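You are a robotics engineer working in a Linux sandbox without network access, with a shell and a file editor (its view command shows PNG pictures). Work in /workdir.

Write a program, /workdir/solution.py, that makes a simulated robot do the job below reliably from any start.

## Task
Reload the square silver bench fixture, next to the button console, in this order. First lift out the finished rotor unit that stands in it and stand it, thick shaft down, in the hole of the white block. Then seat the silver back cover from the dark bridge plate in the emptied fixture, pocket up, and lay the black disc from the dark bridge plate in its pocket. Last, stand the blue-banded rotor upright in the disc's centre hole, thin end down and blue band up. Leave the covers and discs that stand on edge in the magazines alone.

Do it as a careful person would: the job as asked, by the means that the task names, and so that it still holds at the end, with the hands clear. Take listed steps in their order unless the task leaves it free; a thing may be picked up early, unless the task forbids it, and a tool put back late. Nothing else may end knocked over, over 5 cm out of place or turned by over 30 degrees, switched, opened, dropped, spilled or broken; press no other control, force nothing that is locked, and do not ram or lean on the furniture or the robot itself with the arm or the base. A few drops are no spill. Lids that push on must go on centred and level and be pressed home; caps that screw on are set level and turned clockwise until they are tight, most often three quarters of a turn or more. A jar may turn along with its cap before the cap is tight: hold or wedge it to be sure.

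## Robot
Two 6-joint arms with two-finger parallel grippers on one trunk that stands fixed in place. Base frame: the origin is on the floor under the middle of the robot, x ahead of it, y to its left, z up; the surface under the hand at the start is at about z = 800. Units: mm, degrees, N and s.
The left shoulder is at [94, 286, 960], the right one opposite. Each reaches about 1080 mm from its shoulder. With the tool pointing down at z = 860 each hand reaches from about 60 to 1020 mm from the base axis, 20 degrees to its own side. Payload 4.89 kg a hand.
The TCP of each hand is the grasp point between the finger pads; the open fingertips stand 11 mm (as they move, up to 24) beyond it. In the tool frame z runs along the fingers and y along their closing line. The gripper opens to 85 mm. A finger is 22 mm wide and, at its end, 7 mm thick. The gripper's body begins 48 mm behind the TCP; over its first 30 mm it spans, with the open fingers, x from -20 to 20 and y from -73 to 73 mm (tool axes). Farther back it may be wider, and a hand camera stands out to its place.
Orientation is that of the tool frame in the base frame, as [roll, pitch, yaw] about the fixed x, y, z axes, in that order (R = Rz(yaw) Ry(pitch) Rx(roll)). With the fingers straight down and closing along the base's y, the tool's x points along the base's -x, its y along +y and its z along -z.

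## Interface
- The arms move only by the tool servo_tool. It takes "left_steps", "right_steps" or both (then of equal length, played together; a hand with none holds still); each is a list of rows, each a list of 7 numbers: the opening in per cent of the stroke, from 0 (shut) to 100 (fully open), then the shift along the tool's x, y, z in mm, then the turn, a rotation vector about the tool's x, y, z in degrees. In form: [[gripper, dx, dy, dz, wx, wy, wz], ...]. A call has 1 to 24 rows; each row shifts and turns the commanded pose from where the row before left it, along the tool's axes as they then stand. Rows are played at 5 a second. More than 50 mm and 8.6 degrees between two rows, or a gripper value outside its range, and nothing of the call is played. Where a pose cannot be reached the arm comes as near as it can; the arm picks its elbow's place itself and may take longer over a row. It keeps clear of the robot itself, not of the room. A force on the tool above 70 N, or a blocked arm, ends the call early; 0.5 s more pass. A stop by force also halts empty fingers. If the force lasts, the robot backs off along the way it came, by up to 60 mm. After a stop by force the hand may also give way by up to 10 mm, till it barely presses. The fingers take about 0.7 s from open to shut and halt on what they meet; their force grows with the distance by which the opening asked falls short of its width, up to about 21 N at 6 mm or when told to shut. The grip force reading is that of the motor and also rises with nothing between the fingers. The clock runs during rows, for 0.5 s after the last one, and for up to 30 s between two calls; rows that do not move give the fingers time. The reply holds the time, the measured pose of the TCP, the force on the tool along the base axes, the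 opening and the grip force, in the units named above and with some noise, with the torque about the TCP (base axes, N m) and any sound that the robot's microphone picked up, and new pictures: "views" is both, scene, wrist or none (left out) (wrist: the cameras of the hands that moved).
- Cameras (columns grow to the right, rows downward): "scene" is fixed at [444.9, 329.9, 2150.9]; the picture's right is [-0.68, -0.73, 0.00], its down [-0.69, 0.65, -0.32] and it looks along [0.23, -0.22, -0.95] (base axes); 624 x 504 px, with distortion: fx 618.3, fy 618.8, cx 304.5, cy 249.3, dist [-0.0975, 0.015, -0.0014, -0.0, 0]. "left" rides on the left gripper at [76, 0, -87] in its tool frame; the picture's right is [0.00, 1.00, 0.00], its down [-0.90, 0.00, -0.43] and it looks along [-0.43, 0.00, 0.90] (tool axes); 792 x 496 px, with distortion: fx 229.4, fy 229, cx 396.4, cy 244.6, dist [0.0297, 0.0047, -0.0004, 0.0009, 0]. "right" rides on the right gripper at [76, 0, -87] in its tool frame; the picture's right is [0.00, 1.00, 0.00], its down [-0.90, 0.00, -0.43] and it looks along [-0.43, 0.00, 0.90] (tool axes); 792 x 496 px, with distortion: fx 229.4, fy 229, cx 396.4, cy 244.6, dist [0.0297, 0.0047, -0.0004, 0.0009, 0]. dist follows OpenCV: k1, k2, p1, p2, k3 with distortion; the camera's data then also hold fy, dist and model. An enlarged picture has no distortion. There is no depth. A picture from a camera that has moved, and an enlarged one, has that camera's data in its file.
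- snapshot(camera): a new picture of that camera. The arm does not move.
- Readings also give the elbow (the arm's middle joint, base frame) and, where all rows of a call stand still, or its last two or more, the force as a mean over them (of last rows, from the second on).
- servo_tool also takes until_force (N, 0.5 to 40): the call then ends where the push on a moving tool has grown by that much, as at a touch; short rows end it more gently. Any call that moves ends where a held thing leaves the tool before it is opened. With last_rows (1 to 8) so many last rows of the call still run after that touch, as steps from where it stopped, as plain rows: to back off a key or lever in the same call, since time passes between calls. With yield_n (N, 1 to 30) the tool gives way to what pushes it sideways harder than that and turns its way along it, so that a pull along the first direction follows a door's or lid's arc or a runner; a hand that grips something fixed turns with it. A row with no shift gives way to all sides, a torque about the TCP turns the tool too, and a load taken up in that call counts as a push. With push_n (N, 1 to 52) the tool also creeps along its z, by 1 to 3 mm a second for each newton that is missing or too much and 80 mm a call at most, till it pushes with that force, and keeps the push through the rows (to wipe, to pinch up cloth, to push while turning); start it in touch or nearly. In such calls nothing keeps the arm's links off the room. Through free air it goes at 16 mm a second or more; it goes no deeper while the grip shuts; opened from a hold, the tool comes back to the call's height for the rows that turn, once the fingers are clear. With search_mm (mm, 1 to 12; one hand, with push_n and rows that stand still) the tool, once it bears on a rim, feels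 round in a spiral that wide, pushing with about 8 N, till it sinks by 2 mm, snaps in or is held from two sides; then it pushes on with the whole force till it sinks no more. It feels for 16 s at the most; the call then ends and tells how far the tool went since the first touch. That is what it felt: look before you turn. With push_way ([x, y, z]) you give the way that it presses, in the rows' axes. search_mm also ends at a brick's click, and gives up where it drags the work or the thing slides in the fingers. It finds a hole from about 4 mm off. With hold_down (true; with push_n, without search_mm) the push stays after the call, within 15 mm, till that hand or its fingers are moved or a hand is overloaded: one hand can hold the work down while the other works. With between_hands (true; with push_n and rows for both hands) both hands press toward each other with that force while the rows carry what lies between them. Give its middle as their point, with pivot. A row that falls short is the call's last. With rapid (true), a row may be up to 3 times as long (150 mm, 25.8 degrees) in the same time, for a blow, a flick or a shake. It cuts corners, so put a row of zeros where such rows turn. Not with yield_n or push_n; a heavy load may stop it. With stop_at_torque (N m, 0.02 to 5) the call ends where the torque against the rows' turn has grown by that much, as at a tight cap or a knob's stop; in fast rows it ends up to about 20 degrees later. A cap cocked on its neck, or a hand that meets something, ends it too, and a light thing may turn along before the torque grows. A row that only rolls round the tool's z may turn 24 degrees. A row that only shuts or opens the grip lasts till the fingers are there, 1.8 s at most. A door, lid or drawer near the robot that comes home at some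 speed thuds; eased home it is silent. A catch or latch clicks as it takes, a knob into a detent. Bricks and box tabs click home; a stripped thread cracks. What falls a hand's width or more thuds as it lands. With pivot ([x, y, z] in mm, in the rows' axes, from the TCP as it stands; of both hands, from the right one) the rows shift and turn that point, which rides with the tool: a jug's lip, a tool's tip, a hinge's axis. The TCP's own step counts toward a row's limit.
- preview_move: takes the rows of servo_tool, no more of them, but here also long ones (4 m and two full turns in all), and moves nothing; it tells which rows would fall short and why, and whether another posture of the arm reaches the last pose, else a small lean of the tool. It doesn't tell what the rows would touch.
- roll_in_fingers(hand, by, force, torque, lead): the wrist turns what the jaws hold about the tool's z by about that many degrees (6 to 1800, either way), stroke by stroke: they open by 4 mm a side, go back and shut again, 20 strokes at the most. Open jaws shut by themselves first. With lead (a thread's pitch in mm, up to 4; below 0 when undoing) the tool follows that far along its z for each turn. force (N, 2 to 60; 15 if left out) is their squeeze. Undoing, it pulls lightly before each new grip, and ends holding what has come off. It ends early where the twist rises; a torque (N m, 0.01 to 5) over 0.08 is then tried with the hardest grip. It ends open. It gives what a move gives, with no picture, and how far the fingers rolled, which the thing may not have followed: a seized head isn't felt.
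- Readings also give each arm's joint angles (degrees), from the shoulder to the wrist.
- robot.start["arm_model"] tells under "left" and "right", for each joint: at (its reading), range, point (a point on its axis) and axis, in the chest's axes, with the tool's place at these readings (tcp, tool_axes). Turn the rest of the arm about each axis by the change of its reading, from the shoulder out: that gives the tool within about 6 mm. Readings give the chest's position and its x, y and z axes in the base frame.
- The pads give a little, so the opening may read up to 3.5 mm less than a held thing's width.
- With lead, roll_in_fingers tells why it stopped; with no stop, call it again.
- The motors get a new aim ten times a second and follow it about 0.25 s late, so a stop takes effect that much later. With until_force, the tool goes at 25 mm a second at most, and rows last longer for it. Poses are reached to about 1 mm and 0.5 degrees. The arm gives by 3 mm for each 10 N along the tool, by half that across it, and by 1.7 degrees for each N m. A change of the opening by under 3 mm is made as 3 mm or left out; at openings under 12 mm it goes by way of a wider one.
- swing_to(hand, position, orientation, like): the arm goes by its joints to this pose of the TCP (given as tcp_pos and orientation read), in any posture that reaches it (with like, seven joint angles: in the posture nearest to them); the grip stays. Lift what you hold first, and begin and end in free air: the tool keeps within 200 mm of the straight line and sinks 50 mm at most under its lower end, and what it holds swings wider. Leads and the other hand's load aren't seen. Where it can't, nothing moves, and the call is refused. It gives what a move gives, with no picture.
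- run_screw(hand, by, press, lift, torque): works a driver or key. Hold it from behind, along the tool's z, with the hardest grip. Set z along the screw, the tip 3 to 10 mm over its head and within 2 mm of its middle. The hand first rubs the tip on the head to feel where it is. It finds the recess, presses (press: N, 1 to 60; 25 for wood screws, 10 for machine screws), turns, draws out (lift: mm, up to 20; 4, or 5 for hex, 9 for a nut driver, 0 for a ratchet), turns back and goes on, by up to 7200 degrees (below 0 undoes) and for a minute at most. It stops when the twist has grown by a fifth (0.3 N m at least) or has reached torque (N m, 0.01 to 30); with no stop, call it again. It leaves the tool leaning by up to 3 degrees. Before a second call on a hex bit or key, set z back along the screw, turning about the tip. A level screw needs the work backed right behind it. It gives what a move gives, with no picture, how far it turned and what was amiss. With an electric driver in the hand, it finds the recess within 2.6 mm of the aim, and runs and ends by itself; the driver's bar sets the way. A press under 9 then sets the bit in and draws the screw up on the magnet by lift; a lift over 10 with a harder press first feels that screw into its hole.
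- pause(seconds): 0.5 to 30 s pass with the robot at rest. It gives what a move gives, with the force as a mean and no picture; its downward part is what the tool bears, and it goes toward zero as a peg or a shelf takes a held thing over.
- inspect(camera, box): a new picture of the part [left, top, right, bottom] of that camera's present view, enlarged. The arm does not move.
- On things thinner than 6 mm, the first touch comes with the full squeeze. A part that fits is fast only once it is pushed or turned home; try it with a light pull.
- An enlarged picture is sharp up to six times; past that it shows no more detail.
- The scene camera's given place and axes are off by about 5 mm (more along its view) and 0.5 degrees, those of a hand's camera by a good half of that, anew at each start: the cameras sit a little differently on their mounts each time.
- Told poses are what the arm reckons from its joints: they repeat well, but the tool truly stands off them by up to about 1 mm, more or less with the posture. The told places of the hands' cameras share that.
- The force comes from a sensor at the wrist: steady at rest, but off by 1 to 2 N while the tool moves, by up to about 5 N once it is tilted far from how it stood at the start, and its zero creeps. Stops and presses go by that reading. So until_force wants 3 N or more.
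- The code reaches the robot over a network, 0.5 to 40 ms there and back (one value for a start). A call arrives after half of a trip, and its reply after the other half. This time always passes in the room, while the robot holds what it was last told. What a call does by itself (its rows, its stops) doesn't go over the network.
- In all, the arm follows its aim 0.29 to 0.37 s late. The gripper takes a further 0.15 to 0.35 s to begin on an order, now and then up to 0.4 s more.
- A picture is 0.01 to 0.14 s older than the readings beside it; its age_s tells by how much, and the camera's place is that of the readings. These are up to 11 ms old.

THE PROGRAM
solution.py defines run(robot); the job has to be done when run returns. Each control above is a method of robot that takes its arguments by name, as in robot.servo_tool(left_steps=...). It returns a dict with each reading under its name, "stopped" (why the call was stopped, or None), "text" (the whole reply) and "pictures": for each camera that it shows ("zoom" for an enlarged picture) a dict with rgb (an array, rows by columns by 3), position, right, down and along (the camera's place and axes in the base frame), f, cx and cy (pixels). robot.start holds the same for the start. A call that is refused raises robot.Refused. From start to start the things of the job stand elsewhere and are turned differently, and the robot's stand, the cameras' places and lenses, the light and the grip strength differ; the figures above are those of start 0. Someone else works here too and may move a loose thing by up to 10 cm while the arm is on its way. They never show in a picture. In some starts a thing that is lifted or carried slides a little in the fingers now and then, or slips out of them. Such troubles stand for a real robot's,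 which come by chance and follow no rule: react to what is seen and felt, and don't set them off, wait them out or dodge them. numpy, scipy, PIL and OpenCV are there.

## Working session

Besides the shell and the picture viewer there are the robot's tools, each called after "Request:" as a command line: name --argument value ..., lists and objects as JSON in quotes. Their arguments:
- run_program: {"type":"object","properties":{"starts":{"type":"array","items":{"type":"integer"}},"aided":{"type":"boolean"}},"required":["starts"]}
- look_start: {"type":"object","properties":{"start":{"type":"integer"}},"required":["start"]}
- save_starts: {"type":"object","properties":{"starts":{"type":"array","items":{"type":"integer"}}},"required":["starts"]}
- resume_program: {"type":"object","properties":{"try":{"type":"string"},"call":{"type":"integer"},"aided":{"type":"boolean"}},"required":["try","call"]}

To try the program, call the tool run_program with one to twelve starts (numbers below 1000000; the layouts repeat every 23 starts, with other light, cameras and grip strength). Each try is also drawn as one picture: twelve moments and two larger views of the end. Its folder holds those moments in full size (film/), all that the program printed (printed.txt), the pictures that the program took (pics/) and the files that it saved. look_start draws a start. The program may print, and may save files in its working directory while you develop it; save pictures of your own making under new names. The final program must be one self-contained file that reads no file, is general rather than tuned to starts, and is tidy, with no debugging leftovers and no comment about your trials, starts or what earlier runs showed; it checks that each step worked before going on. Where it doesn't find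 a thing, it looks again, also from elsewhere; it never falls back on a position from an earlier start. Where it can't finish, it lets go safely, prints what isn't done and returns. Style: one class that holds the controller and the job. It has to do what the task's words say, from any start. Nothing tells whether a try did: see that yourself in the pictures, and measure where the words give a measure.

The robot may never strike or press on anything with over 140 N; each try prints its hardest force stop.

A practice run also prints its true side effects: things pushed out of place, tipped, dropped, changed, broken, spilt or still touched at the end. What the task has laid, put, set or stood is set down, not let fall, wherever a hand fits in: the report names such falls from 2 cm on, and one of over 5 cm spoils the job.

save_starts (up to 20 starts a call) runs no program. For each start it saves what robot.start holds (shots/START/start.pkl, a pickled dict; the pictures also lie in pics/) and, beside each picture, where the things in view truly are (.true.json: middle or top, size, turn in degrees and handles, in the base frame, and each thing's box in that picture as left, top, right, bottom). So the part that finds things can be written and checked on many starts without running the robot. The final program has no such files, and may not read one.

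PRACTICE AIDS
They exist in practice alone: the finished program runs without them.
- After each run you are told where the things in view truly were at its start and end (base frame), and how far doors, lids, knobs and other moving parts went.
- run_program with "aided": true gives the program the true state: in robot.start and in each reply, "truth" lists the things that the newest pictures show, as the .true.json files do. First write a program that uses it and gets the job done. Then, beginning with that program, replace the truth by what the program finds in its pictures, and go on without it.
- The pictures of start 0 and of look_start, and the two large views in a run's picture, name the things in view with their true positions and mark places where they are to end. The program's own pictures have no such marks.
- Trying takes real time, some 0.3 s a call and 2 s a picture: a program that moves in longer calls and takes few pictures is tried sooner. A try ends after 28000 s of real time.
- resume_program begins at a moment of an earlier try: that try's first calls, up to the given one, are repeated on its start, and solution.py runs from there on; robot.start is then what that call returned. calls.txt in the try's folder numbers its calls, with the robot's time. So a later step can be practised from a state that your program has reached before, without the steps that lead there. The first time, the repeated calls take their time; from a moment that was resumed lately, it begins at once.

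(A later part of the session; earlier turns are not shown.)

```bash
cd /workdir && sed -n 1,420p src.py
```

```text
"""Reload the bench fixture: unit into the white block, then cover, disc and rotor into the fixture.

Things are located by fitting models of their edges to enlarged pictures: roughly from the scene
camera, then exactly from a hand's camera. What a hand holds is measured again before it is set in,
and a step counts only once the thing is seen in its seat.

Poses are 4 x 4 frames in mm. A thing's frame has its origin at the end that finishes lowest, and z
along its axis.
"""
import itertools

import cv2
import numpy as np
from numpy.linalg import inv, norm
from scipy.ndimage import map_coordinates
from scipy.spatial import cKDTree
from scipy.spatial.transform import Rotation

UP = np.array([0., 0., 1.])
FINGERS_DOWN = np.diag([-1., 1., -1., 1.])
SIDE = {'left': 1, 'right': -1}
BENCH, PLATE = 800., 806.


def frame(point=(0, 0, 0), yaw=0., pitch=0., roll=0.):
    pose = np.eye(4)
    pose[:3, :3] = Rotation.from_euler('ZYX', [yaw, pitch, roll], degrees=True).as_matrix()
    pose[:3, 3] = point
    return pose


def tool(point, heading=0., tilt=0., lean=0.):
    """A tool pose whose fingers are tilted from straight down toward the heading."""
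    return frame(point, heading, -tilt, lean) @ FINGERS_DOWN


def tool_angles(pose):
    return Rotation.from_matrix((pose @ FINGERS_DOWN)[:3, :3]).as_euler('ZYX', degrees=True) * [1, -1, 1]


def apply(pose, points):
    return np.asarray(points, float) @ pose[:3, :3].T + pose[:3, 3]


def shifted(pose, shift):
    pose = pose.copy()
    pose[:3, 3] += shift
    return pose


def backed(pose, distance):
    return shifted(pose, -distance * pose[:3, 2])


def turned(pose, point, degrees):
    """The pose after a turn about a point, given as a rotation vector."""
    turn = np.eye(4)
    turn[:3, :3] = Rotation.from_rotvec(degrees, degrees=True).as_matrix()
    return shifted(turn @ shifted(pose, -point), point)


def direction(vector):
    return np.degrees(np.arctan2(vector[1], vector[0]))


def slant(pose):
    return np.degrees(np.arccos(np.clip(pose[2, 2], -1, 1)))


def lies(pose):
    return 45 < slant(pose) < 135


def wrapped(degrees):
    return (degrees + 180) % 360 - 180


def grid(step, *spans):
    """Shifts about zero that fill the (low, high) spans."""
    axes = [step * np.arange(np.ceil(low / step), np.floor(high / step) + 1) for low, high in spans]
    return np.stack(np.meshgrid(*axes), -1).reshape(-1, 3)


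def fingertip(gap):
    """How far the fingertips stand beyond the TCP."""
    return min(23., np.sqrt(57.1 ** 2 - (gap / 2 - 4.9) ** 2) - 33)


# An edge is a list of samples: point, tangent, and whether its left side is known to be the brighter.
def line(start, end, sign=0, step=2.5):
    span = np.subtract(end, start)
    count = max(1, round(norm(span) / step))
    tangent = span / norm(span) * (sign or 1)
    return np.array([[*(start + span * (i + .5) / count), *tangent, abs(sign)] for i in range(count)])


def ring(radius, z, sign=0, x=0, y=0):
    angles = np.linspace(0, 2 * np.pi, int(12 + 1.8 * radius), endpoint=False)
    way = sign or 1
    return np.array([[x + radius * c, y + radius * s, z, -way * s, way * c, 0, abs(sign)]
                     for c, s in zip(np.cos(angles), np.sin(angles))])


def fourfold(*edges):
    edge = np.vstack(edges)
    turns = [frame(yaw=yaw) for yaw in (0, 90, 180, 270)]
    return np.vstack([np.c_[apply(turn, edge[:, :3]), apply(turn, edge[:, 3:6]), edge[:, 6]] for turn in turns])


def octagon(foot, top, a=39.5, b=26.5):
    rims = [line((a, -b, z), (a, b, z)) for z in (foot, top)] + [line((a, b, z), (b, a, z)) for z in (foot, top)]
    return fourfold(*rims, line((a, b, foot), (a, b, top)), line((b, a, foot), (b, a, top)))


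def bearing(z):
    return np.vstack([ring(6.8, z, -1), ring(9.1, z, 1), ring(11.9, z, -1)])


def pads(gap):
    """The edges of both finger pads in the tool frame."""
    end, root, edges = fingertip(gap) - 2.2, fingertip(gap) - 36.35, []
    for side in (-1, 1):
        face, inner, outer = (side * (gap / 2 + depth) for depth in (.3, 1.7, 7.05))
        edges += [line((11.4, inner, end - 1), (11.4, inner, root), side, 1.5),
                  line((11.4, outer, root), (11.4, outer, end - 6), side, 1.5),
                  line((-10.6, face, end - 3), (-10.6, face, root), 0, 1.5)]
        edges += [line((x, inner, z), (x, outer, z), 0, .6) for x, z in ((11.4, end), (11.4, root), (7.25, root))]
    return np.vstack(edges)


def solid(foot, top, radius=1e4, half=(1e4, 1e4), middle=(0, 0), bore=-1e4):
    """What an upright cylinder and an upright box have in common, less a bore."""
    return *middle, *half, radius, bore, foot, top


def hand_solids(gap):
    end = fingertip(gap)
    return ([solid(end - 38, end, half=(11.5, 7.3), middle=(0, side * (gap / 2 + 7))) for side in (-1, 1)]
            + [solid(-100, end - 36, half=(19, 22), middle=(0, side * (gap / 2 + 23))) for side in (-1, 1)]
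            + [solid(-200, -57, half=(20, 45)), solid(-200, -85, 38)])


def hand_spheres(gap):
    """Spheres (x, y, z, radius) that cover the hand and its camera; the first 16 are on the fingers."""
    end, y = fingertip(gap), gap / 2
    fingers = [(11, y, end, 0), (11, y + 7, end, 0), (11, y + 13, end - 5, 0), (11, y + 13, end - 25, 0)]
    links = [(10, y + 24, end - 50, 8), (10, y / 2 + 43, -60, 8), (10, 62, -80, 10)]
    spheres = [(i * a, j * b, z, r) for a, b, z, r in fingers + links for i in (-1, 1) for j in (-1, 1)]
    spheres += [(x, j * 14, z, 4) for x, z in ((75, -117), (102, -105), (92, -84), (64, -95)) for j in (-1, 1)]
    spheres += [(0, 0, -68, 20), (-44, 0, -95, 18), (-44, 0, -112, 18)] + [(0, 0, z, 40) for z in (-125, -160, -200)]
    return np.array(spheres, float)


# The unit's cap spins freely, so in a hand the unit is known by its round part alone, the 'spindle'.
SPINDLE_SOLIDS = [solid(0, 56, 9.4), solid(56, 62, 11), solid(62.2, 123.8, 19.6), solid(128.5, 131.5, 37.3)]
SPINDLE_EDGES = [ring(radius, z) for radius, z in (
    (9, 0), (11, 55.8), (19.7, 62), (19.8, 64.4), (19.8, 93), (19.8, 121.6), (19.6, 123.9), (37.4, 128.5))]
SPINDLE_BARRELS = [(9.5, 1, 56), (19.8, 63, 123)]
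SOLIDS = {
    'block': [solid(0, 67.1, half=(55, 55), bore=13.4)],
    'fixture': [solid(0, 19.8, half=(56, 56), bore=14)]
               + [solid(20, 27.4, half=(4.8, 20), middle=(x, 0)) for x in (-48, 48)]
               + [solid(20, 27.4, half=(20, 4.8), middle=(0, y)) for y in (-48, 48)],
    'cover': [solid(0, 12.8, 46.5, (39.4, 39.4), bore=6.8), solid(12.8, 21, 46.5, (39.4, 39.4), bore=32),
              solid(21, 23.2, 37.2, bore=32)],
    'disc': [solid(.5, 8.8, 29.7, bore=7.6)],
    'rotor': [solid(0, 2, 4.5), solid(1.8, 24, 6), solid(24, 30, 8.4), solid(30, 36, 12), solid(36.2, 97.8, 19.6),
              solid(98, 104, 10.9), solid(104, 159.7, 9.4)],
    'unit': SPINDLE_SOLIDS + [solid(131.5, 152, 46.5, (39.4, 39.4))],
    'spindle': SPINDLE_SOLIDS + [solid(131.5, 152, 47)],
    'hub': [],
}
EDGES = {name: np.vstack(edges) for name, edges in {
    'block': [ring(13.4, 67.1, -1),
              fourfold(line((55.3, -55.3, 67.7), (55.3, 55.3, 67.7), 1, 4),
                       line((55.3, -55.3, 0), (55.3, 55.3, 0), 0, 4), line((55.3, 55.3, 0), (55.3, 55.3, 68), 0, 4))],
    'fixture': [ring(14.8, 19.8),
                fourfold(line((56.1, -56, 19.8), (56.1, 56, 19.8)), line((56, -56, .5), (56, 56, .5)),
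                         line((43.2, -18, 27.3), (43.2, 18, 27.3)), line((52.9, -18, 27.8), (52.9, 18, 27.8)),
                         ring(2, 20.3, -1, 48, 48), ring(1.5, 27.6, -1, 48, 0))],
    'cover': [octagon(0, 21), ring(37.3, 24), ring(32, 23.1), bearing(12.8), ring(13.9, 12.8)],
    'disc': [ring(29.8, 8.6, -1), ring(30, .5, -1), ring(9.1, 8.9, 1), ring(7.7, 8.9, -1)],
    'hub': [ring(9.1, 8.9, 1), ring(7.7, 8.9, -1)],
    'rotor': [ring(radius, z) for radius, z in (
        (4.5, 0), (6.1, 1.8), (8.4, 24), (12, 30), (19.3, 36), (19.7, 38.3), (19.8, 67), (19.6, 98), (10.9, 104.2),
        (9.5, 108.4), (9.5, 118.4), (9.4, 159.7))],
    'unit': SPINDLE_EDGES + [octagon(131.5, 152.5)],
    'spindle': SPINDLE_EDGES,
}.items()}
BARRELS = {'rotor': [(6, 1.5, 24), (19.8, 37, 97), (9.5, 104, 159)], 'disc': [(30, .6, 8.4)],
           'unit': SPINDLE_BARRELS, 'spindle': SPINDLE_BARRELS}
BLUE_BAND = (0, 0, 113)
SIZE = {'block': (78, 68), 'fixture': (79, 28), 'cover': (48, 24), 'disc': (30, 9), 'rotor': (20, 160),
        'unit': (48, 160)}
LEAST_MATCH = {'block': .5, 'fixture': .35, 'cover': .4, 'disc': .45, 'rotor': .27, 'unit': .38,
               'spindle': .26, 'hub': .62, 'pads': .4}
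SHAFTS = ('unit', 'rotor')
LYING = {'unit': (77, 27), 'rotor': (90, 20)}   # slant, and height of the middle over the surface
RESTING_SLANTS = {'unit': [0, 77, 168], 'rotor': [90]}
LEANING_SLANTS = {'unit': [30, 45, 60, 92, 107, 122], 'rotor': [50, 70, 110, 130], 'cover': [15, 30, 45],
                  'disc': [20, 40, 60, 80]}

# The station in the fixture's frame: console, stop button, rack and tray, and the indexing machine.
FURNITURE = [solid(0, 52, half=(66, 162), middle=(0, -258)), solid(0, 80, half=(32, 32), middle=(12, -380)),
             solid(0, 32, half=(85, 210), middle=(5, -660)), solid(0, 500, half=(320, 330), middle=(800, 650)),
             solid(0, 500, half=(320, 300), middle=(640, 720))]
PLATE_EDGE, CLEAR_STRIP = 250, 160
WORK_AREA = (-200, 560), (-560, 400)

# Each step: what centres the thing; its foot's height in that; the depth of the way in; from how far over
# the seat it may be let go; the push that ends the way in; its width; and the opening to take it with.
STEPS = {
    'unit': dict(base='block', seat=6, depth=62, slack=14, push=10, width=39.5, opening=64),
    'cover': dict(base='fixture', seat=20, depth=8, slack=5, push=6, width=80, opening=85),
    'disc': dict(base='cover', seat=13, depth=11, slack=15, push=4, width=60, opening=76),
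    'rotor': dict(base='cover', seat=-2, depth=26, slack=8, push=12, width=39.5, opening=55),
}
UNDER = {'unit': ['block'], 'cover': ['fixture'], 'disc': ['cover', 'fixture'], 'rotor': ['disc', 'cover', 'fixture']}


class FixtureReloader:
    """A RuntimeError ends one attempt at a step; a LookupError ends the job."""

    def __init__(self, robot):
        self.robot = robot
        self.reading = robot.start
        self.lens = robot.start['pictures']
        self.shoulder = {hand: np.add(robot.start['chest position'], robot.start['arm_model'][hand]['point'][0])
                         for hand in SIDE}
        self.mount = {}
        for camera, view in self.lens.items():
            pose = np.vstack([np.c_[view['right'], view['down'], view['along'], view['position']], [0, 0, 0, 1]])
            self.mount[camera] = inv(self.tcp(camera)) @ pose if camera in SIDE else pose
        self.opening = {hand: 85. for hand in SIDE}
        self.at = {}        # where the things that no hand holds were last seen
        self.held = None    # hand, name, and the thing's pose in the tool frame
        self.pictures = {}  # those taken since the last move
        self.backdrop = None

    # The job

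    def run(self):
        left = list(STEPS)
        try:
            self.get_ready()
            while left:
                self.bring(left[0])
                left.pop(0)
            left = ['unit']
            self.bring('unit')
            print('Done: the unit stands in the block; cover, disc and rotor are in the fixture.')
        except (LookupError, RuntimeError, self.robot.Refused) as trouble:
            print(f'Not done ({trouble}): ' + ', '.join(f'{name} into {UNDER[name][0]}' for name in left))
        self.finish()

    def get_ready(self):
        for hand in SIDE:
            self.park(hand)
            self.calibrate(hand)
        seen_from_above = self.find('unit')
        self.at['fixture'] = frame([*self.at['unit'][:2, 3], BENCH])
        self.survey('fixture')
        error = (self.at['fixture'] - self.at['unit'])[:3, 3] + 4 * UP
        if seen_from_above:
            self.mount['scene'] = shifted(self.mount['scene'], error)
        self.at['unit'] = shifted(self.at['unit'], error)
        for name in ('block', 'rotor', 'cover', 'disc'):
            self.find(name)
        self.backdrop = self.overview()

    def bring(self, name):
        """Works on one step until the thing is seen in its seat."""
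        base, below = STEPS[name]['base'], UNDER[name][0]
        troubled = False
        for _ in range(20):
            try:
                if troubled:
                    self.set_aside()
                    self.review(name)
                elif base not in STEPS and not self.seated(name):
                    self.survey(base)
                hand = self.survey(name, troubled)
                if self.in_base(name):
                    self.look(hand, base)
                    if base in STEPS and not self.seated(base):
                        self.bring(base)
                        continue
                    if self.seated(name):
                        self.at[name] = self.seat(name) if name in SHAFTS else self.at[name]
                        return
                elif troubled:
                    (self.bring if below in STEPS else self.survey)(below)
                troubled = False
                self.move(name)
            except (RuntimeError, self.robot.Refused) as trouble:
                print(f'{name}: {trouble}; trying again')
                troubled = True
        raise LookupError(f'the {name} would not go in')

    def move(self, name):
        """Takes the thing to its seat or, where no grip allows that, to where it can be taken anew."""
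        plan = self.plan(name, self.at[name], self.seats(name), True)
        if plan:
            self.pick(name, *plan[1:])
            self.insert()
        elif name == 'disc' and self.in_base(name):
            self.centre_disc()
        else:
            rests = self.rests(name)
            plan = self.plan(name, self.at[name], rests, False)
            if plan:
                self.pick(name, *plan[1:])
                self.lay_down(rests)
            else:
                self.drag(name)

    def review(self, name):
        """Looks again for the loose things that may have been moved, other than the one in work."""
        for other in ('block', 'rotor', 'cover', 'disc'):
            if other != name and not self.seated(other):
                self.find(other)

    def finish(self):
        for action in (self.set_aside, self.put_down_here, lambda: self.park('left'), lambda: self.park('right')):
            try:
                action()
            except (LookupError, RuntimeError, self.robot.Refused) as trouble:
                print(f'While clearing the hands: {trouble}')

    def seat(self, name):
        base = self.at[STEPS[name]['base']]
        return frame(base[:3, 3] + STEPS[name]['seat'] * UP, direction(base[:, 0]))

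    def in_base(self, name):
        return name in STEPS and norm(self.at[name][:2, 3] - self.seat(name)[:2, 3]) < 25

    def seated(self, name):
        if not self.in_base(name):
            return False
        error = self.at[name][:3, 3] - self.seat(name)[:3, 3]
        aside, high, tilt = {'unit': (18, 6, 10), 'cover': (5, 3, 3), 'disc': (4, 3, 3), 'rotor': (7, 4, 7)}[name]
        return norm(error[:2]) < aside and abs(error[2]) < high and slant(self.at[name]) < tilt

    # Taking and setting down

    def pick(self, name, hand, grip):
        """Goes in front of the thing, measures it once more, takes it and lifts it clear."""
        step, standoff = STEPS[name], self.standoff(name, self.at[name])
        self.opening[hand] = step['opening']
        before = self.at[name]
        self.travel(hand, backed(before @ grip, standoff))
        if not self.look(hand, name, exact=True):
            raise RuntimeError('it has been moved')
        spin = direction((inv(before) @ self.at[name])[:, 0]) if name in SHAFTS else 0
        pose = self.at[name] @ frame(yaw=-spin) @ grip
        self.settle(hand, backed(pose, standoff))
        if not self.follow(hand, pose, 5, until_force=8):
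            self.settle(hand, pose)
        elif norm(self.tcp(hand)[:3, 3] - pose[:3, 3]) > 8:
            self.follow(hand, backed(pose, standoff), 10)
            raise RuntimeError('the fingers met something')
        self.fingers(hand, 0)
        self.held = hand, name, inv(self.tcp(hand)) @ self.at.pop(name)
        planned = self.middle(name, self.held_pose())
        if (abs(self.gap(hand) - step['width']) > 5 or not self.check_hold()
                or norm(self.middle(name, self.held_pose()) - planned) > 10):
            self.release()
            raise RuntimeError('the grip missed')
        lifts = [self.within_reach(hand, shifted(self.tcp(hand), rise * UP)) for rise in range(25, 135, 10)]
        rooms = [self.room(hand, lift, self.obstacles(), self.gap(hand), self.held) for lift in lifts]
        free = (lift for lift, room, above in zip(lifts, rooms, rooms[1:]) if room > (8 if above < room + 2 else 22))
        self.go(hand, next(free, lifts[-1]), 8)

    def insert(self):
        hand, name, _ = self.held
        step = STEPS[name]
        base, high, low = step['base'], step['depth'] + 35, step['depth'] + 7
        if name == 'unit':
            self.leave_console()
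        for nudge in (0, 0, 1.5, -1.5, 0, 3, -3):
            self.travel(hand, self.tool_for(self.landing(self.seats(name), True), high))
            if not self.check_hold():
                raise RuntimeError('it cannot be made out in the hand')
            if base == 'block' and not self.look(hand, base):
                self.leave_console(always=True)
                self.find(base)
                continue
            goal = self.landing(self.seats(name), True)
            self.travel(hand, self.tool_for(goal, high))
            self.follow(hand, self.tool_for(goal, low), 5, until_force=8)
            if self.check_hold() and self.line_up(goal, low, nudge):
                self.check_hold()
                if self.held_pose()[2, 3] - self.seat(name)[2, 3] < step['slack']:
                    self.release()
                    self.at[name] = goal
                    return
            self.go(hand, shifted(self.tcp(hand), (goal[2, 3] + high - self.held_pose()[2, 3]) * UP), 8)
        raise RuntimeError('it does not go in')

    def line_up(self, goal, low, nudge):
        """Centres the held thing just over its seat and lowers it until it bears; False if the seat is off."""
        hand, name, _ = self.held
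        step = STEPS[name]
        before = self.seat(name)
        if not self.look(hand, step['base'], exact=True) and step['base'] == 'block':
            return False
        ahead = frame(yaw=tool_angles(self.tcp(hand))[0])[:3, 0]
        goal = shifted(self.seat(name) @ inv(before) @ goal, nudge * ahead)
        astray = norm(self.held_pose()[:3, 3] - goal[:3, 3] - low * UP) > 8
        if astray or not self.best_goal(self.held, [(0, goal)], True):
            return False
        self.settle(hand, self.tool_for(goal, low))
        if not self.follow(hand, self.tool_for(goal, step['slack'] + 2), 3, until_force=step['push']):
            self.follow(hand, self.tool_for(goal, -7), 1.5, until_force=step['push'])
        return True

    def centre_disc(self):
        """Pushes a disc that has caught on the cover's rim toward the middle, so that it sinks into the pocket."""
        disc, obstacles = self.at['disc'], self.obstacles(['disc'] + UNDER['disc'])
        over = apply(self.at['cover'], (0, 0, SIZE['cover'][1] + 1.5 + fingertip(61)))
```

```bash
cd /workdir && sed -n 420,860p src.py
```

```text
        over = apply(self.at['cover'], (0, 0, SIZE['cover'][1] + 1.5 + fingertip(61)))
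        poses = [tool(over, direction(disc[:, 2]) + turn) for turn in (-90, 90)]
        options = [(self.strain(hand, [pose], obstacles, 85), hand, pose) for hand in SIDE for pose in poses]
        _, hand, pose = min(options, key=lambda option: 1e3 if option[0] is None else option[0])
        start = shifted(pose, (disc[:3, 3] - over) * [1, 1, 0])
        self.opening[hand] = 85
        self.travel(hand, backed(start, 55))
        self.follow(hand, start, 4, until_force=5)
        self.fingers(hand, 61)
        self.follow(hand, pose, 2, until_force=8)
        self.fingers(hand, 85)
        self.go(hand, backed(pose, 55), 10)
        self.at['disc'] = self.seat('disc')

    def drag(self, name):
        """Pinches a thing by a shaft or wall and draws it out of a place where no grip is to be had."""
        pose, others, everything = self.at[name], self.obstacles([name]), self.obstacles()
        body, middle = self.spheres(name, pose), self.middle(name, pose)
        shifts = []
        for heading, length in itertools.product(range(0, 360, 20), (50, 90, 130)):
            shift = length * frame(yaw=heading)[:3, 0]
            rooms = [self.distance(body + [*(shift * part), 0], others) for part in np.linspace(0, 1, 9)]
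            end = middle + shift
            if min(rooms) > min(rooms[0], 10) - 3 and self.surface(end) <= self.surface(middle):
                free = min(self.distance(np.array([[*end, 0]]), others), 100)
                shifts.append((length / 10 - free + max(0, apply(inv(self.station()), end)[0] - 350), shift))
        takings = [(self.strain(hand, [pose @ grip, backed(pose @ grip, 55)], everything, 32), hand, pose @ grip)
                   for grip in self.pinches(name, pose) for hand in SIDE]
        takings = sorted((taking for taking in takings if taking[0] is not None), key=lambda taking: taking[0])
        shifts.sort(key=lambda option: option[0])
        for (_, shift), (_, hand, start) in itertools.product(shifts, takings[:30]):
            way = [shifted(start, shift * part) for part in (.25, .5, .75, 1)]
            if self.strain(hand, way + [backed(way[-1], 55)], others, 32, False) is not None:
                self.opening[hand] = 32
                self.travel(hand, backed(start, 55))
                if not self.follow(hand, start, 4, until_force=8):
                    self.fingers(hand, 0)
                    self.follow(hand, way[-1], 4, until_force=20)
                    self.at[name] = self.tcp(hand) @ inv(start) @ pose
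                    self.fingers(hand, 32)
                self.go(hand, backed(self.tcp(hand), 55), 10)
                return
        raise RuntimeError('no hand can get at it')

    def leave_console(self, always=False):
        """Carries the held thing out in front of the fixture, so that its way leads over no button."""
        hand, name, _ = self.held
        here = self.held_pose()[:3, 3]
        front = shifted(self.tcp(hand), (apply(self.station(), (200, 0, 0)) - here) * [1, 1, 0])
        if (always or apply(inv(self.station()), here)[0] < 60) and self.arm(hand, front) is not None:
            self.travel(hand, front)

    def lay_down(self, rests):
        hand = self.held[0]
        self.travel(hand, self.tool_for(self.landing(rests, False), 70))
        seen = self.check_hold()
        goal = self.landing(rests, False)
        self.travel(hand, self.tool_for(goal, 30 if seen else 70))
        if not self.follow(hand, self.tool_for(goal, 12), 4, until_force=6):
            self.follow(hand, self.tool_for(goal, -15), 1.5, until_force=6)
        self.release()

    def set_aside(self):
        """Puts a held thing on the clear strip: in a pose of rest if the hold allows, else as it hangs."""
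        if not self.held:
            return
        hand, name, _ = self.held
        rests = self.rests(name)
        if not rests:
            raise RuntimeError('there is no free place for it')
        if self.best_goal(self.held, rests, False):
            self.lay_down(rests)
        else:
            self.travel(hand, tool([*self.middle(name, rests[0][1])[:2], BENCH + 190], tool_angles(self.tcp(hand))[0]))
            self.put_down_here()

    def put_down_here(self):
        if self.held:
            hand = self.held[0]
            self.follow(hand, shifted(self.tcp(hand), (BENCH - self.tcp(hand)[2, 3]) * UP), 3, until_force=8)
            self.release()

    def release(self):
        hand, name, _ = self.held
        self.at[name], self.held = self.held_pose(), None
        self.fingers(hand, STEPS[name]['opening'])
        self.follow(hand, self.within_reach(hand, backed(self.tcp(hand), self.standoff(name, self.at[name]))), 10)

    def held_pose(self):
        return self.tcp(self.held[0]) @ self.held[2]

    def tool_for(self, goal, height):
        """The tool pose that has the held thing so high over the goal."""
        return shifted(goal @ inv(self.held[2]), height * UP)

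    @staticmethod
    def standoff(name, pose):
        return 90 if name in SHAFTS and not lies(pose) else 55

    # Planning

    def seats(self, name):
        return [(0, self.seat(name) @ frame(yaw=yaw)) for yaw in range(0, 360, 90 if name == 'cover' else 15)]

    def rests(self, name):
        """Free places on the bench from which the thing can be taken onward, with their costs."""
        half, obstacles = SIZE[name][1] / 2, self.obstacles([name])

        def places(tilt, height, goals, seating):
            for y, yaw in itertools.product((-60, 20, 100, 180), range(0, 360, 45 if tilt else 15)):
                pose = self.station() @ frame((CLEAR_STRIP, y, height), yaw, tilt) @ frame((0, 0, -half))
                if self.distance(self.spheres(name, pose), obstacles) > 15:
                    plan = self.plan(name, pose, goals, seating, 1)
                    yield (plan[0] if plan else 400) + 100 * (not seating), pose

        rests = list(places(*(LYING[name] if name == 'rotor' else (0, half)), self.seats(name), True))
        return rests + list(places(*LYING[name], rests, False)) if name == 'unit' else rests

    def grips(self, name, pose, seating):
        """Yields a cost and a tool pose in the thing's frame for each way to hold it."""
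        if name in SHAFTS:
            down, lying = direction(-pose[2, :2]), lies(pose)
            if name == 'rotor' and seating:
                ways = [(abs(angle - 55) / 2, angle, 84, 0) for angle in (45, 55, 65)]
            elif name == 'rotor':
                ways = [(abs(angle - 90) / 2 + abs(height - 78) + flip / 30, angle, height, flip)
                        for angle in range(55, 142, 8) for height in (78, 86, 66, 54) for flip in (0, 180)]
            elif slant(pose) > 45:
                ways = [((angle - 80) / 2, angle, min(angle + 19, 103), flip)
                        for angle in range(80, 129, 8) for flip in (0, 180) if not seating]
            else:
                ways = [(0, 65, 83, 0), (2, 70, 88, 0)]
            leans = (0, -12, 12, -24, 24, -36, 36) if lying else range(-180, 180, 15)
            for (cost, angle, height, flip), lean, back in itertools.product(ways, leans, (4.5, 9, 14)):
                grip = frame(yaw=down + lean) @ tool((0, 0, height), 0, angle) @ frame((0, 0, -back), flip)
                yield cost + 2 * back + lying * abs(lean) / 2, grip
        else:
            low, lead, turn = (10, 11, 90) if name == 'cover' else (1.8, 8, 15)
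            reach = fingertip(STEPS[name]['width'] - 1)
            for tilt, yaw in itertools.product(range(0, 57, 4), range(0, 360, turn)):
                c, s = np.cos(np.radians(tilt)), np.sin(np.radians(tilt))
                point = lead * c * min(1, tilt / 40) - reach * s, 0, low + reach * c + 11 * s
                yield tilt / 2, frame(yaw=yaw) @ tool(point, 0, tilt)

    @staticmethod
    def pinches(name, pose):
        """Tool poses in the thing's frame that take a lying shaft near its end, or the cover by its wall."""
        if name in SHAFTS:
            heights = (8, 16, 130, 150) if name == 'rotor' else (15, 35)
            down = direction(-pose[2, :2])
            return [frame(yaw=down + lean) @ tool((0, 0, height), 0, angle) @ frame((0, 0, -15), flip)
                    for height in heights for angle in range(30, 151, 15) for lean in range(-60, 61, 15)
                    for flip in (0, 180)]
        return [frame(yaw=yaw) @ backed(tool((0, y, 16.5 + tilt / 5), 0, tilt), 23)
                for yaw in range(0, 360, 90) for y in (-36, 36) for tilt in range(0, 41, 10) if name == 'cover']

    def plan(self, name, pose, goals, seating, enough=40):
        """The cost, hand and grip that best take the thing from its pose to one of the goals, or None."""
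        step = STEPS[name]
        inside = norm(pose[:2, 3] - self.seat(name)[:2, 3]) < 70
        obstacles, everything = self.obstacles([name] + UNDER[name] * int(inside)), self.obstacles([name])
        standoff = self.standoff(name, pose)
        plans, landings = [], {}
        for cost, grip in sorted(self.grips(name, pose, seating), key=lambda option: option[0]):
            if plans and (len(plans) >= enough or cost > min(plan[0] for plan in plans)):
                break
            taking, hold = pose @ grip, self.aligned(name, inv(grip))
            way = [backed(taking, standoff * part) for part in (0, .5, 1)] + [shifted(taking, 20 * UP)]
            for hand in SIDE:
                strain = self.strain(hand, way, obstacles, step['opening'])
                gaps = step['opening'], step['width']
                if strain is None or min(self.room(hand, taking, everything, gap) for gap in gaps) < 0:
                    continue
                key = hand, (hold.round(2) + 0.).tobytes()
                if key not in landings:
                    landings[key] = self.best_goal((hand, name, hold), goals, seating)
                if landings[key]:
                    plans.append((cost + strain + landings[key][0], hand, grip))
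        return min(plans, key=lambda plan: plan[0], default=None)

    def best_goal(self, held, goals, seating, heading=None):
        hand, name, hold = held
        step = STEPS[name]
        obstacles = self.obstacles([name] + UNDER[name] * seating)
        options = []
        for cost, goal in goals:
            pose = goal @ inv(hold)
            way = [pose, shifted(pose, (step['depth'] * seating + 40) * UP), backed(pose, self.standoff(name, goal))]
            strain = self.strain(hand, way, obstacles, step['opening'], seating)
            if strain is not None:
                swing = 0 if heading is None else abs(wrapped(tool_angles(pose)[0] - heading)) / 8
                options.append((cost + strain + swing, goal))
        return min(options, key=lambda option: option[0], default=None)

    def landing(self, goals, seating):
        best = self.best_goal(self.held, goals, seating, tool_angles(self.tcp(self.held[0]))[0])
        if not best:
            raise RuntimeError('the arm cannot set it down as it is held')
        return best[1]

    def strain(self, hand, way, obstacles, gap, floor=True):
        """A cost for how tight and awkward these tool poses are; None if one cannot be had."""
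        room = 1e3
        for pose in way:
            room = min(room, self.room(hand, pose, obstacles, gap, finger_floor=floor))
            if room < 3:
                return None
        stretched = any(self.arm(hand, pose, 28) is None for pose in way)
        twist = abs(wrapped(tool_angles(way[0])[0] - direction(way[0][:3, 3] - self.shoulder[hand])))
        return 1.5 * max(0, 25 - room) + 6 * stretched + twist / 15

    @staticmethod
    def aligned(name, hold):
        """The nearest hold that is square to the pads and midway between them, with y along the closing line."""
        x, _, z = hold[:3, 2]
        spin = 180 if name in SHAFTS and x > 0 else 0
        return frame(hold[:3, 3] * [1, 0, 1], pitch=direction((z, x))) @ frame(yaw=spin)

    # Keeping clear

    def station(self):
        """The fixture's frame or, before it is found, the middle of the bench ahead of the robot."""
        return self.at.get('fixture', frame((600, 100, BENCH)))

    def surface(self, points):
        return np.where(points[..., 0] > self.station()[0, 3] + PLATE_EDGE - 5, PLATE, BENCH)

    def obstacles(self, skip=()):
        groups = [(SOLIDS[name], pose) for name, pose in self.at.items() if name not in skip]
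        groups.append((FURNITURE, self.station()))
        return (np.array([part for parts, _ in groups for part in parts], float),
                np.array([inv(pose)[:3] for parts, pose in groups for _ in parts]))

    @staticmethod
    def distance(spheres, obstacles):
        parts, into = obstacles
        x, y, z = np.moveaxis(into[:, :, :3] @ spheres[:, :3].T + into[:, :, 3:], 1, 0)
        mx, my, hx, hy, radius, bore, foot, top = parts.T[..., None]
        aside = np.max([abs(x - mx) - hx, abs(y - my) - hy, np.hypot(x, y) - radius, bore - np.hypot(x, y)], 0)
        above = np.maximum(foot - z, z - top)
        outside = np.hypot(np.maximum(aside, 0), np.maximum(above, 0))
        return (outside + np.minimum(np.maximum(aside, above), 0) - spheres[:, 3]).min()

    @staticmethod
    def spheres(name, pose):
        """Points round the rims of a thing, as spheres of no size."""
        angles = np.arange(12) * np.pi / 6
        points = [np.c_[radius * np.cos(angles), radius * np.sin(angles), np.full(12, z)]
                  for *_, radius, _, foot, top in SOLIDS[name] for z in (foot, top)]
        return np.c_[apply(pose, np.vstack(points)), np.zeros(12 * len(points))]

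    def arm(self, hand, pose, margin=12):
        """Spheres round the wrist and forearm for a tool pose; None if a joint is within the margin of a limit."""
        along, side = pose[:3, 2], SIDE[hand]
        wrist = pose[:3, 3] - 242 * along
        reach = wrist - self.shoulder[hand]
        if norm(reach[:2]) < 238 + margin:
            return None
        swing = np.arctan2(reach[1], reach[0]) + side * np.arcsin(134 / norm(reach[:2]))
        out, across = np.array([[np.cos(swing), np.sin(swing), 0], [-np.sin(swing), np.cos(swing), 0]])
        if abs(along @ across) > np.cos(np.radians(15 + margin / 2)) or along[2] > -margin / 200:
            return None
        link = np.cross(along, across) / np.sqrt(1 - (along @ across) ** 2)
        r, z = (reach - 100 * link) @ out, (reach - 100 * link)[2]
        bend = np.arccos(np.clip((r * r + z * z - 425 ** 2 - 392 ** 2) / (2 * 425 * 392), -1, 1))
        roll = np.degrees(np.arccos(np.clip(np.cross(link, along) @ pose[:3, 1], -1, 1)))
        camera_hits = 20 - margin < roll < 120 + margin and side * along @ across > np.cos(np.radians(35 + margin / 2))
        if not margin < np.degrees(bend) < 162 - margin or roll > 172 - margin or camera_hits:
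            return None
        lift = np.arctan2(r, z) - np.arctan2(392 * np.sin(bend), 425 + 392 * np.cos(bend))
        elbow = self.shoulder[hand] + 425 * (np.sin(lift) * out + np.cos(lift) * UP)
        second = wrist - 100 * link
        first = second + 127 * side * across
        middles = [wrist, wrist - 25 * along, second, second - 22 * link, (first + second) / 2, first,
                   first + 25 * side * across, .8 * first + .2 * elbow, .6 * first + .4 * elbow]
        return np.c_[middles, np.full(len(middles), 46)]

    def room(self, hand, pose, obstacles, gap, held=None, margin=12, finger_floor=True):
        """The clearance of arm, hand and load at a tool pose. The fingertips need only stay off the surface."""
        links = self.arm(hand, pose, margin)
        if links is None:
            return -1e3
        spheres = hand_spheres(gap)
        spheres[:, :3] = apply(pose, spheres[:, :3])
        spheres = np.vstack([spheres, links] + ([self.spheres(held[1], pose @ held[2])] if held else []))
        height = spheres[:, 2] - spheres[:, 3] - self.surface(spheres)
        if finger_floor and height[:16].min() < -1.5:
            return -1.
        return min(self.distance(spheres, obstacles), height[16:].min())

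    def drawn_in(self, hand, pose, distance):
        inward = (self.shoulder[hand] - pose[:3, 3]) * [1, 1, 0]
        return shifted(pose, inward * distance / norm(inward))

    def within_reach(self, hand, pose):
        """The pose, drawn toward the shoulder if the arm falls short of it."""
        nearer = (self.drawn_in(hand, pose, distance) for distance in range(0, 200, 5))
        return next((near for near in nearer if self.arm(hand, near, 9) is not None), pose)

    # Moving

    def tcp(self, hand):
        roll, pitch, yaw = self.reading[hand + '_orientation']
        return frame(self.reading[hand + '_tcp_pos'], yaw, pitch, roll)

    def gap(self, hand):
        return self.reading[hand + '_finger_gap']

    def servo(self, hand, rows, **options):
        """Plays the rows and tells whether they were stopped. Raises if the held thing is lost."""
        self.pictures = {}
        for first in range(0, len(rows), 24):
            self.reading = self.robot.servo_tool(**{hand + '_steps': rows[first:first + 24]}, **options)
            stopped = self.reading['stopped'] or ''
            if self.held and self.held[0] == hand and ('left the tool' in stopped or self.gap(hand) < 4):
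                self.reading = self.robot.pause(seconds=2)
                if self.gap(hand) < STEPS[self.held[1]]['width'] - 5:
                    self.release()
                    raise RuntimeError('it slipped out of the fingers')
            if stopped or 'out of reach' in self.reading['text']:
                return bool(stopped)
        return False

    def fingers(self, hand, opening):
        self.opening[hand] = opening
        for count in (1, 2):
            self.servo(hand, [[opening / .85, 0, 0, 0, 0, 0, 0]] * count)

    def between(self, hand, start, end, step, turn):
        """Poses from start to end, with the hand rolling the way that keeps its last joint in range."""
        angles = []
        for pose in (start, end):
            ahead = direction(pose[:3, 3] - self.shoulder[hand]) + 12 * SIDE[hand]
            heading, tilt, lean = tool_angles(pose)
            angles.append(np.array([ahead + wrapped(heading - ahead), tilt, lean]))
        shift, change = end[:3, 3] - start[:3, 3], angles[1] - angles[0]
        count = int(max(norm(shift) / step, np.hypot(abs(change[0]) + abs(change[2]), change[1]) / turn)) + 1
        return [tool(start[:3, 3] + shift * i / count, *(angles[0] + change * i / count)) for i in range(1, count + 1)]

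    def follow(self, hand, goal, step, **options):
        """Goes straight to a pose at so many mm a row, and tells whether something stopped it."""
        poses = [self.tcp(hand)] + self.between(hand, self.tcp(hand), goal, step, 6 if self.held else 8)
        moves = [inv(a) @ b for a, b in zip(poses, poses[1:])]
        rows = [[self.opening[hand] / .85, *move[:3, 3].tolist(),
                 *Rotation.from_matrix(move[:3, :3]).as_rotvec(degrees=True).tolist()] for move in moves]
        stopped = self.servo(hand, rows, **options)
        if not stopped and norm(self.tcp(hand)[:3, 3] - goal[:3, 3]) > 10:
            raise RuntimeError('the arm falls short')
        return stopped

    def go(self, hand, goal, step):
        if self.follow(hand, goal, step):
            raise RuntimeError('the arm was stopped on its way')

    def settle(self, hand, goal):
        for _ in range(2):
            error = inv(self.tcp(hand)) @ goal
            if norm(error[:3, 3]) > .5 or Rotation.from_matrix(error[:3, :3]).magnitude() > .005:
                self.go(hand, goal, 8)

    def travel(self, hand, goal):
        """Goes to a pose clear of all that is known: straight if it can, else round or over."""
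        held = self.held if self.held and self.held[0] == hand else None
        obstacles, start = self.obstacles(), self.tcp(hand)
        gap = self.gap(hand) if held else self.opening[hand]

        def room(pose):
            return self.room(hand, pose, obstacles, gap, held, 3, False)

        def clear(least, *poses):
            return all(room(pose) > least - 1.5 for a, b in zip(poses, poses[1:])
                       for pose in self.between(hand, a, b, 20, 7))

        def ways():
            if clear(least, start, goal):
                yield [goal]
            for length, turn in itertools.product((50, 110), (30, -30, 60, -60, 90, -90)) if held else []:
                aside = shifted(start, length * frame(yaw=direction((goal - start)[:, 3]) + turn)[:3, 0])
                if clear(least, start, aside) and clear(max(least, min(at_goal, 20)), aside, goal):
                    yield [aside, goal]
            for rise, inward in itertools.product((0, 25, 50, 80, 120, 170, 230), (0, 120, 240)):
                height = max(start[2, 3], goal[2, 3]) + rise
                a, b = (self.within_reach(hand, shifted(pose, (height - pose[2, 3]) * UP)) for pose in (start, goal))
                over = [a, self.drawn_in(hand, a, inward), self.drawn_in(hand, b, inward), b] if inward else [a, b]
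                if clear(min(at_start, 10), start, a) and clear(min(at_goal, 10), b, goal) and clear(wanted, *over):
                    yield over + [goal]

        wanted = 28
        at_start, at_goal = min(room(start), wanted), min(room(goal), wanted)
        least = max(8, min(at_start, at_goal))
        way = next(ways(), None) if at_goal > 0 else None
        if not way:
            raise RuntimeError('there is no clear way')
        for other in SIDE:
            if other != hand and not np.allclose(goal, self.parked(hand)):
                self.park(other)
        for pose in way:
            if norm(pose - self.tcp(hand)) > 1 or pose is goal:
                self.go(hand, pose, 30 if held else 45)
        self.settle(hand, goal)

    @staticmethod
    def parked(hand):
        return tool((430, 470 * SIDE[hand], 1090))

    def park(self, hand):
        if not (self.held and self.held[0] == hand) and norm(self.tcp(hand)[:3, 3] - self.parked(hand)[:3, 3]) > 20:
            self.travel(hand, self.parked(hand))

    # Finding things

    @staticmethod
    def middle(name, pose):
        return apply(pose, (0, 0, SIZE[name][1] / 2))

    def find(self, name):
        """Places a thing roughly, and tells whether it was the scene camera that saw it."""
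        if name in self.at:
            for hand in SIDE:
                self.park(hand)
            score, pose = self.measure('scene', name, self.at[name])
            if score >= LEAST_MATCH[name]:
                if norm((self.middle(name, pose) - self.middle(name, self.at[name]))[:2]) > 10:
                    self.at[name] = pose
                return True
        for camera in self.sightings(name):
            return camera == 'scene'
        raise LookupError(f'the {name} is nowhere to be seen')

    def survey(self, name, doubtful=False):
        """Measures a thing from close by, searching for it if need be. Returns the hand that saw it."""
        last = self.at[name]

        def guesses():
            if not doubtful:
                yield
            if name in STEPS and norm((self.middle(name, last) - self.seat(name)[:3, 3])[:2]) < 100:
                self.at[name] = self.seat(name)
                yield
                self.at[name] = last
            yield from self.sightings(name)
```

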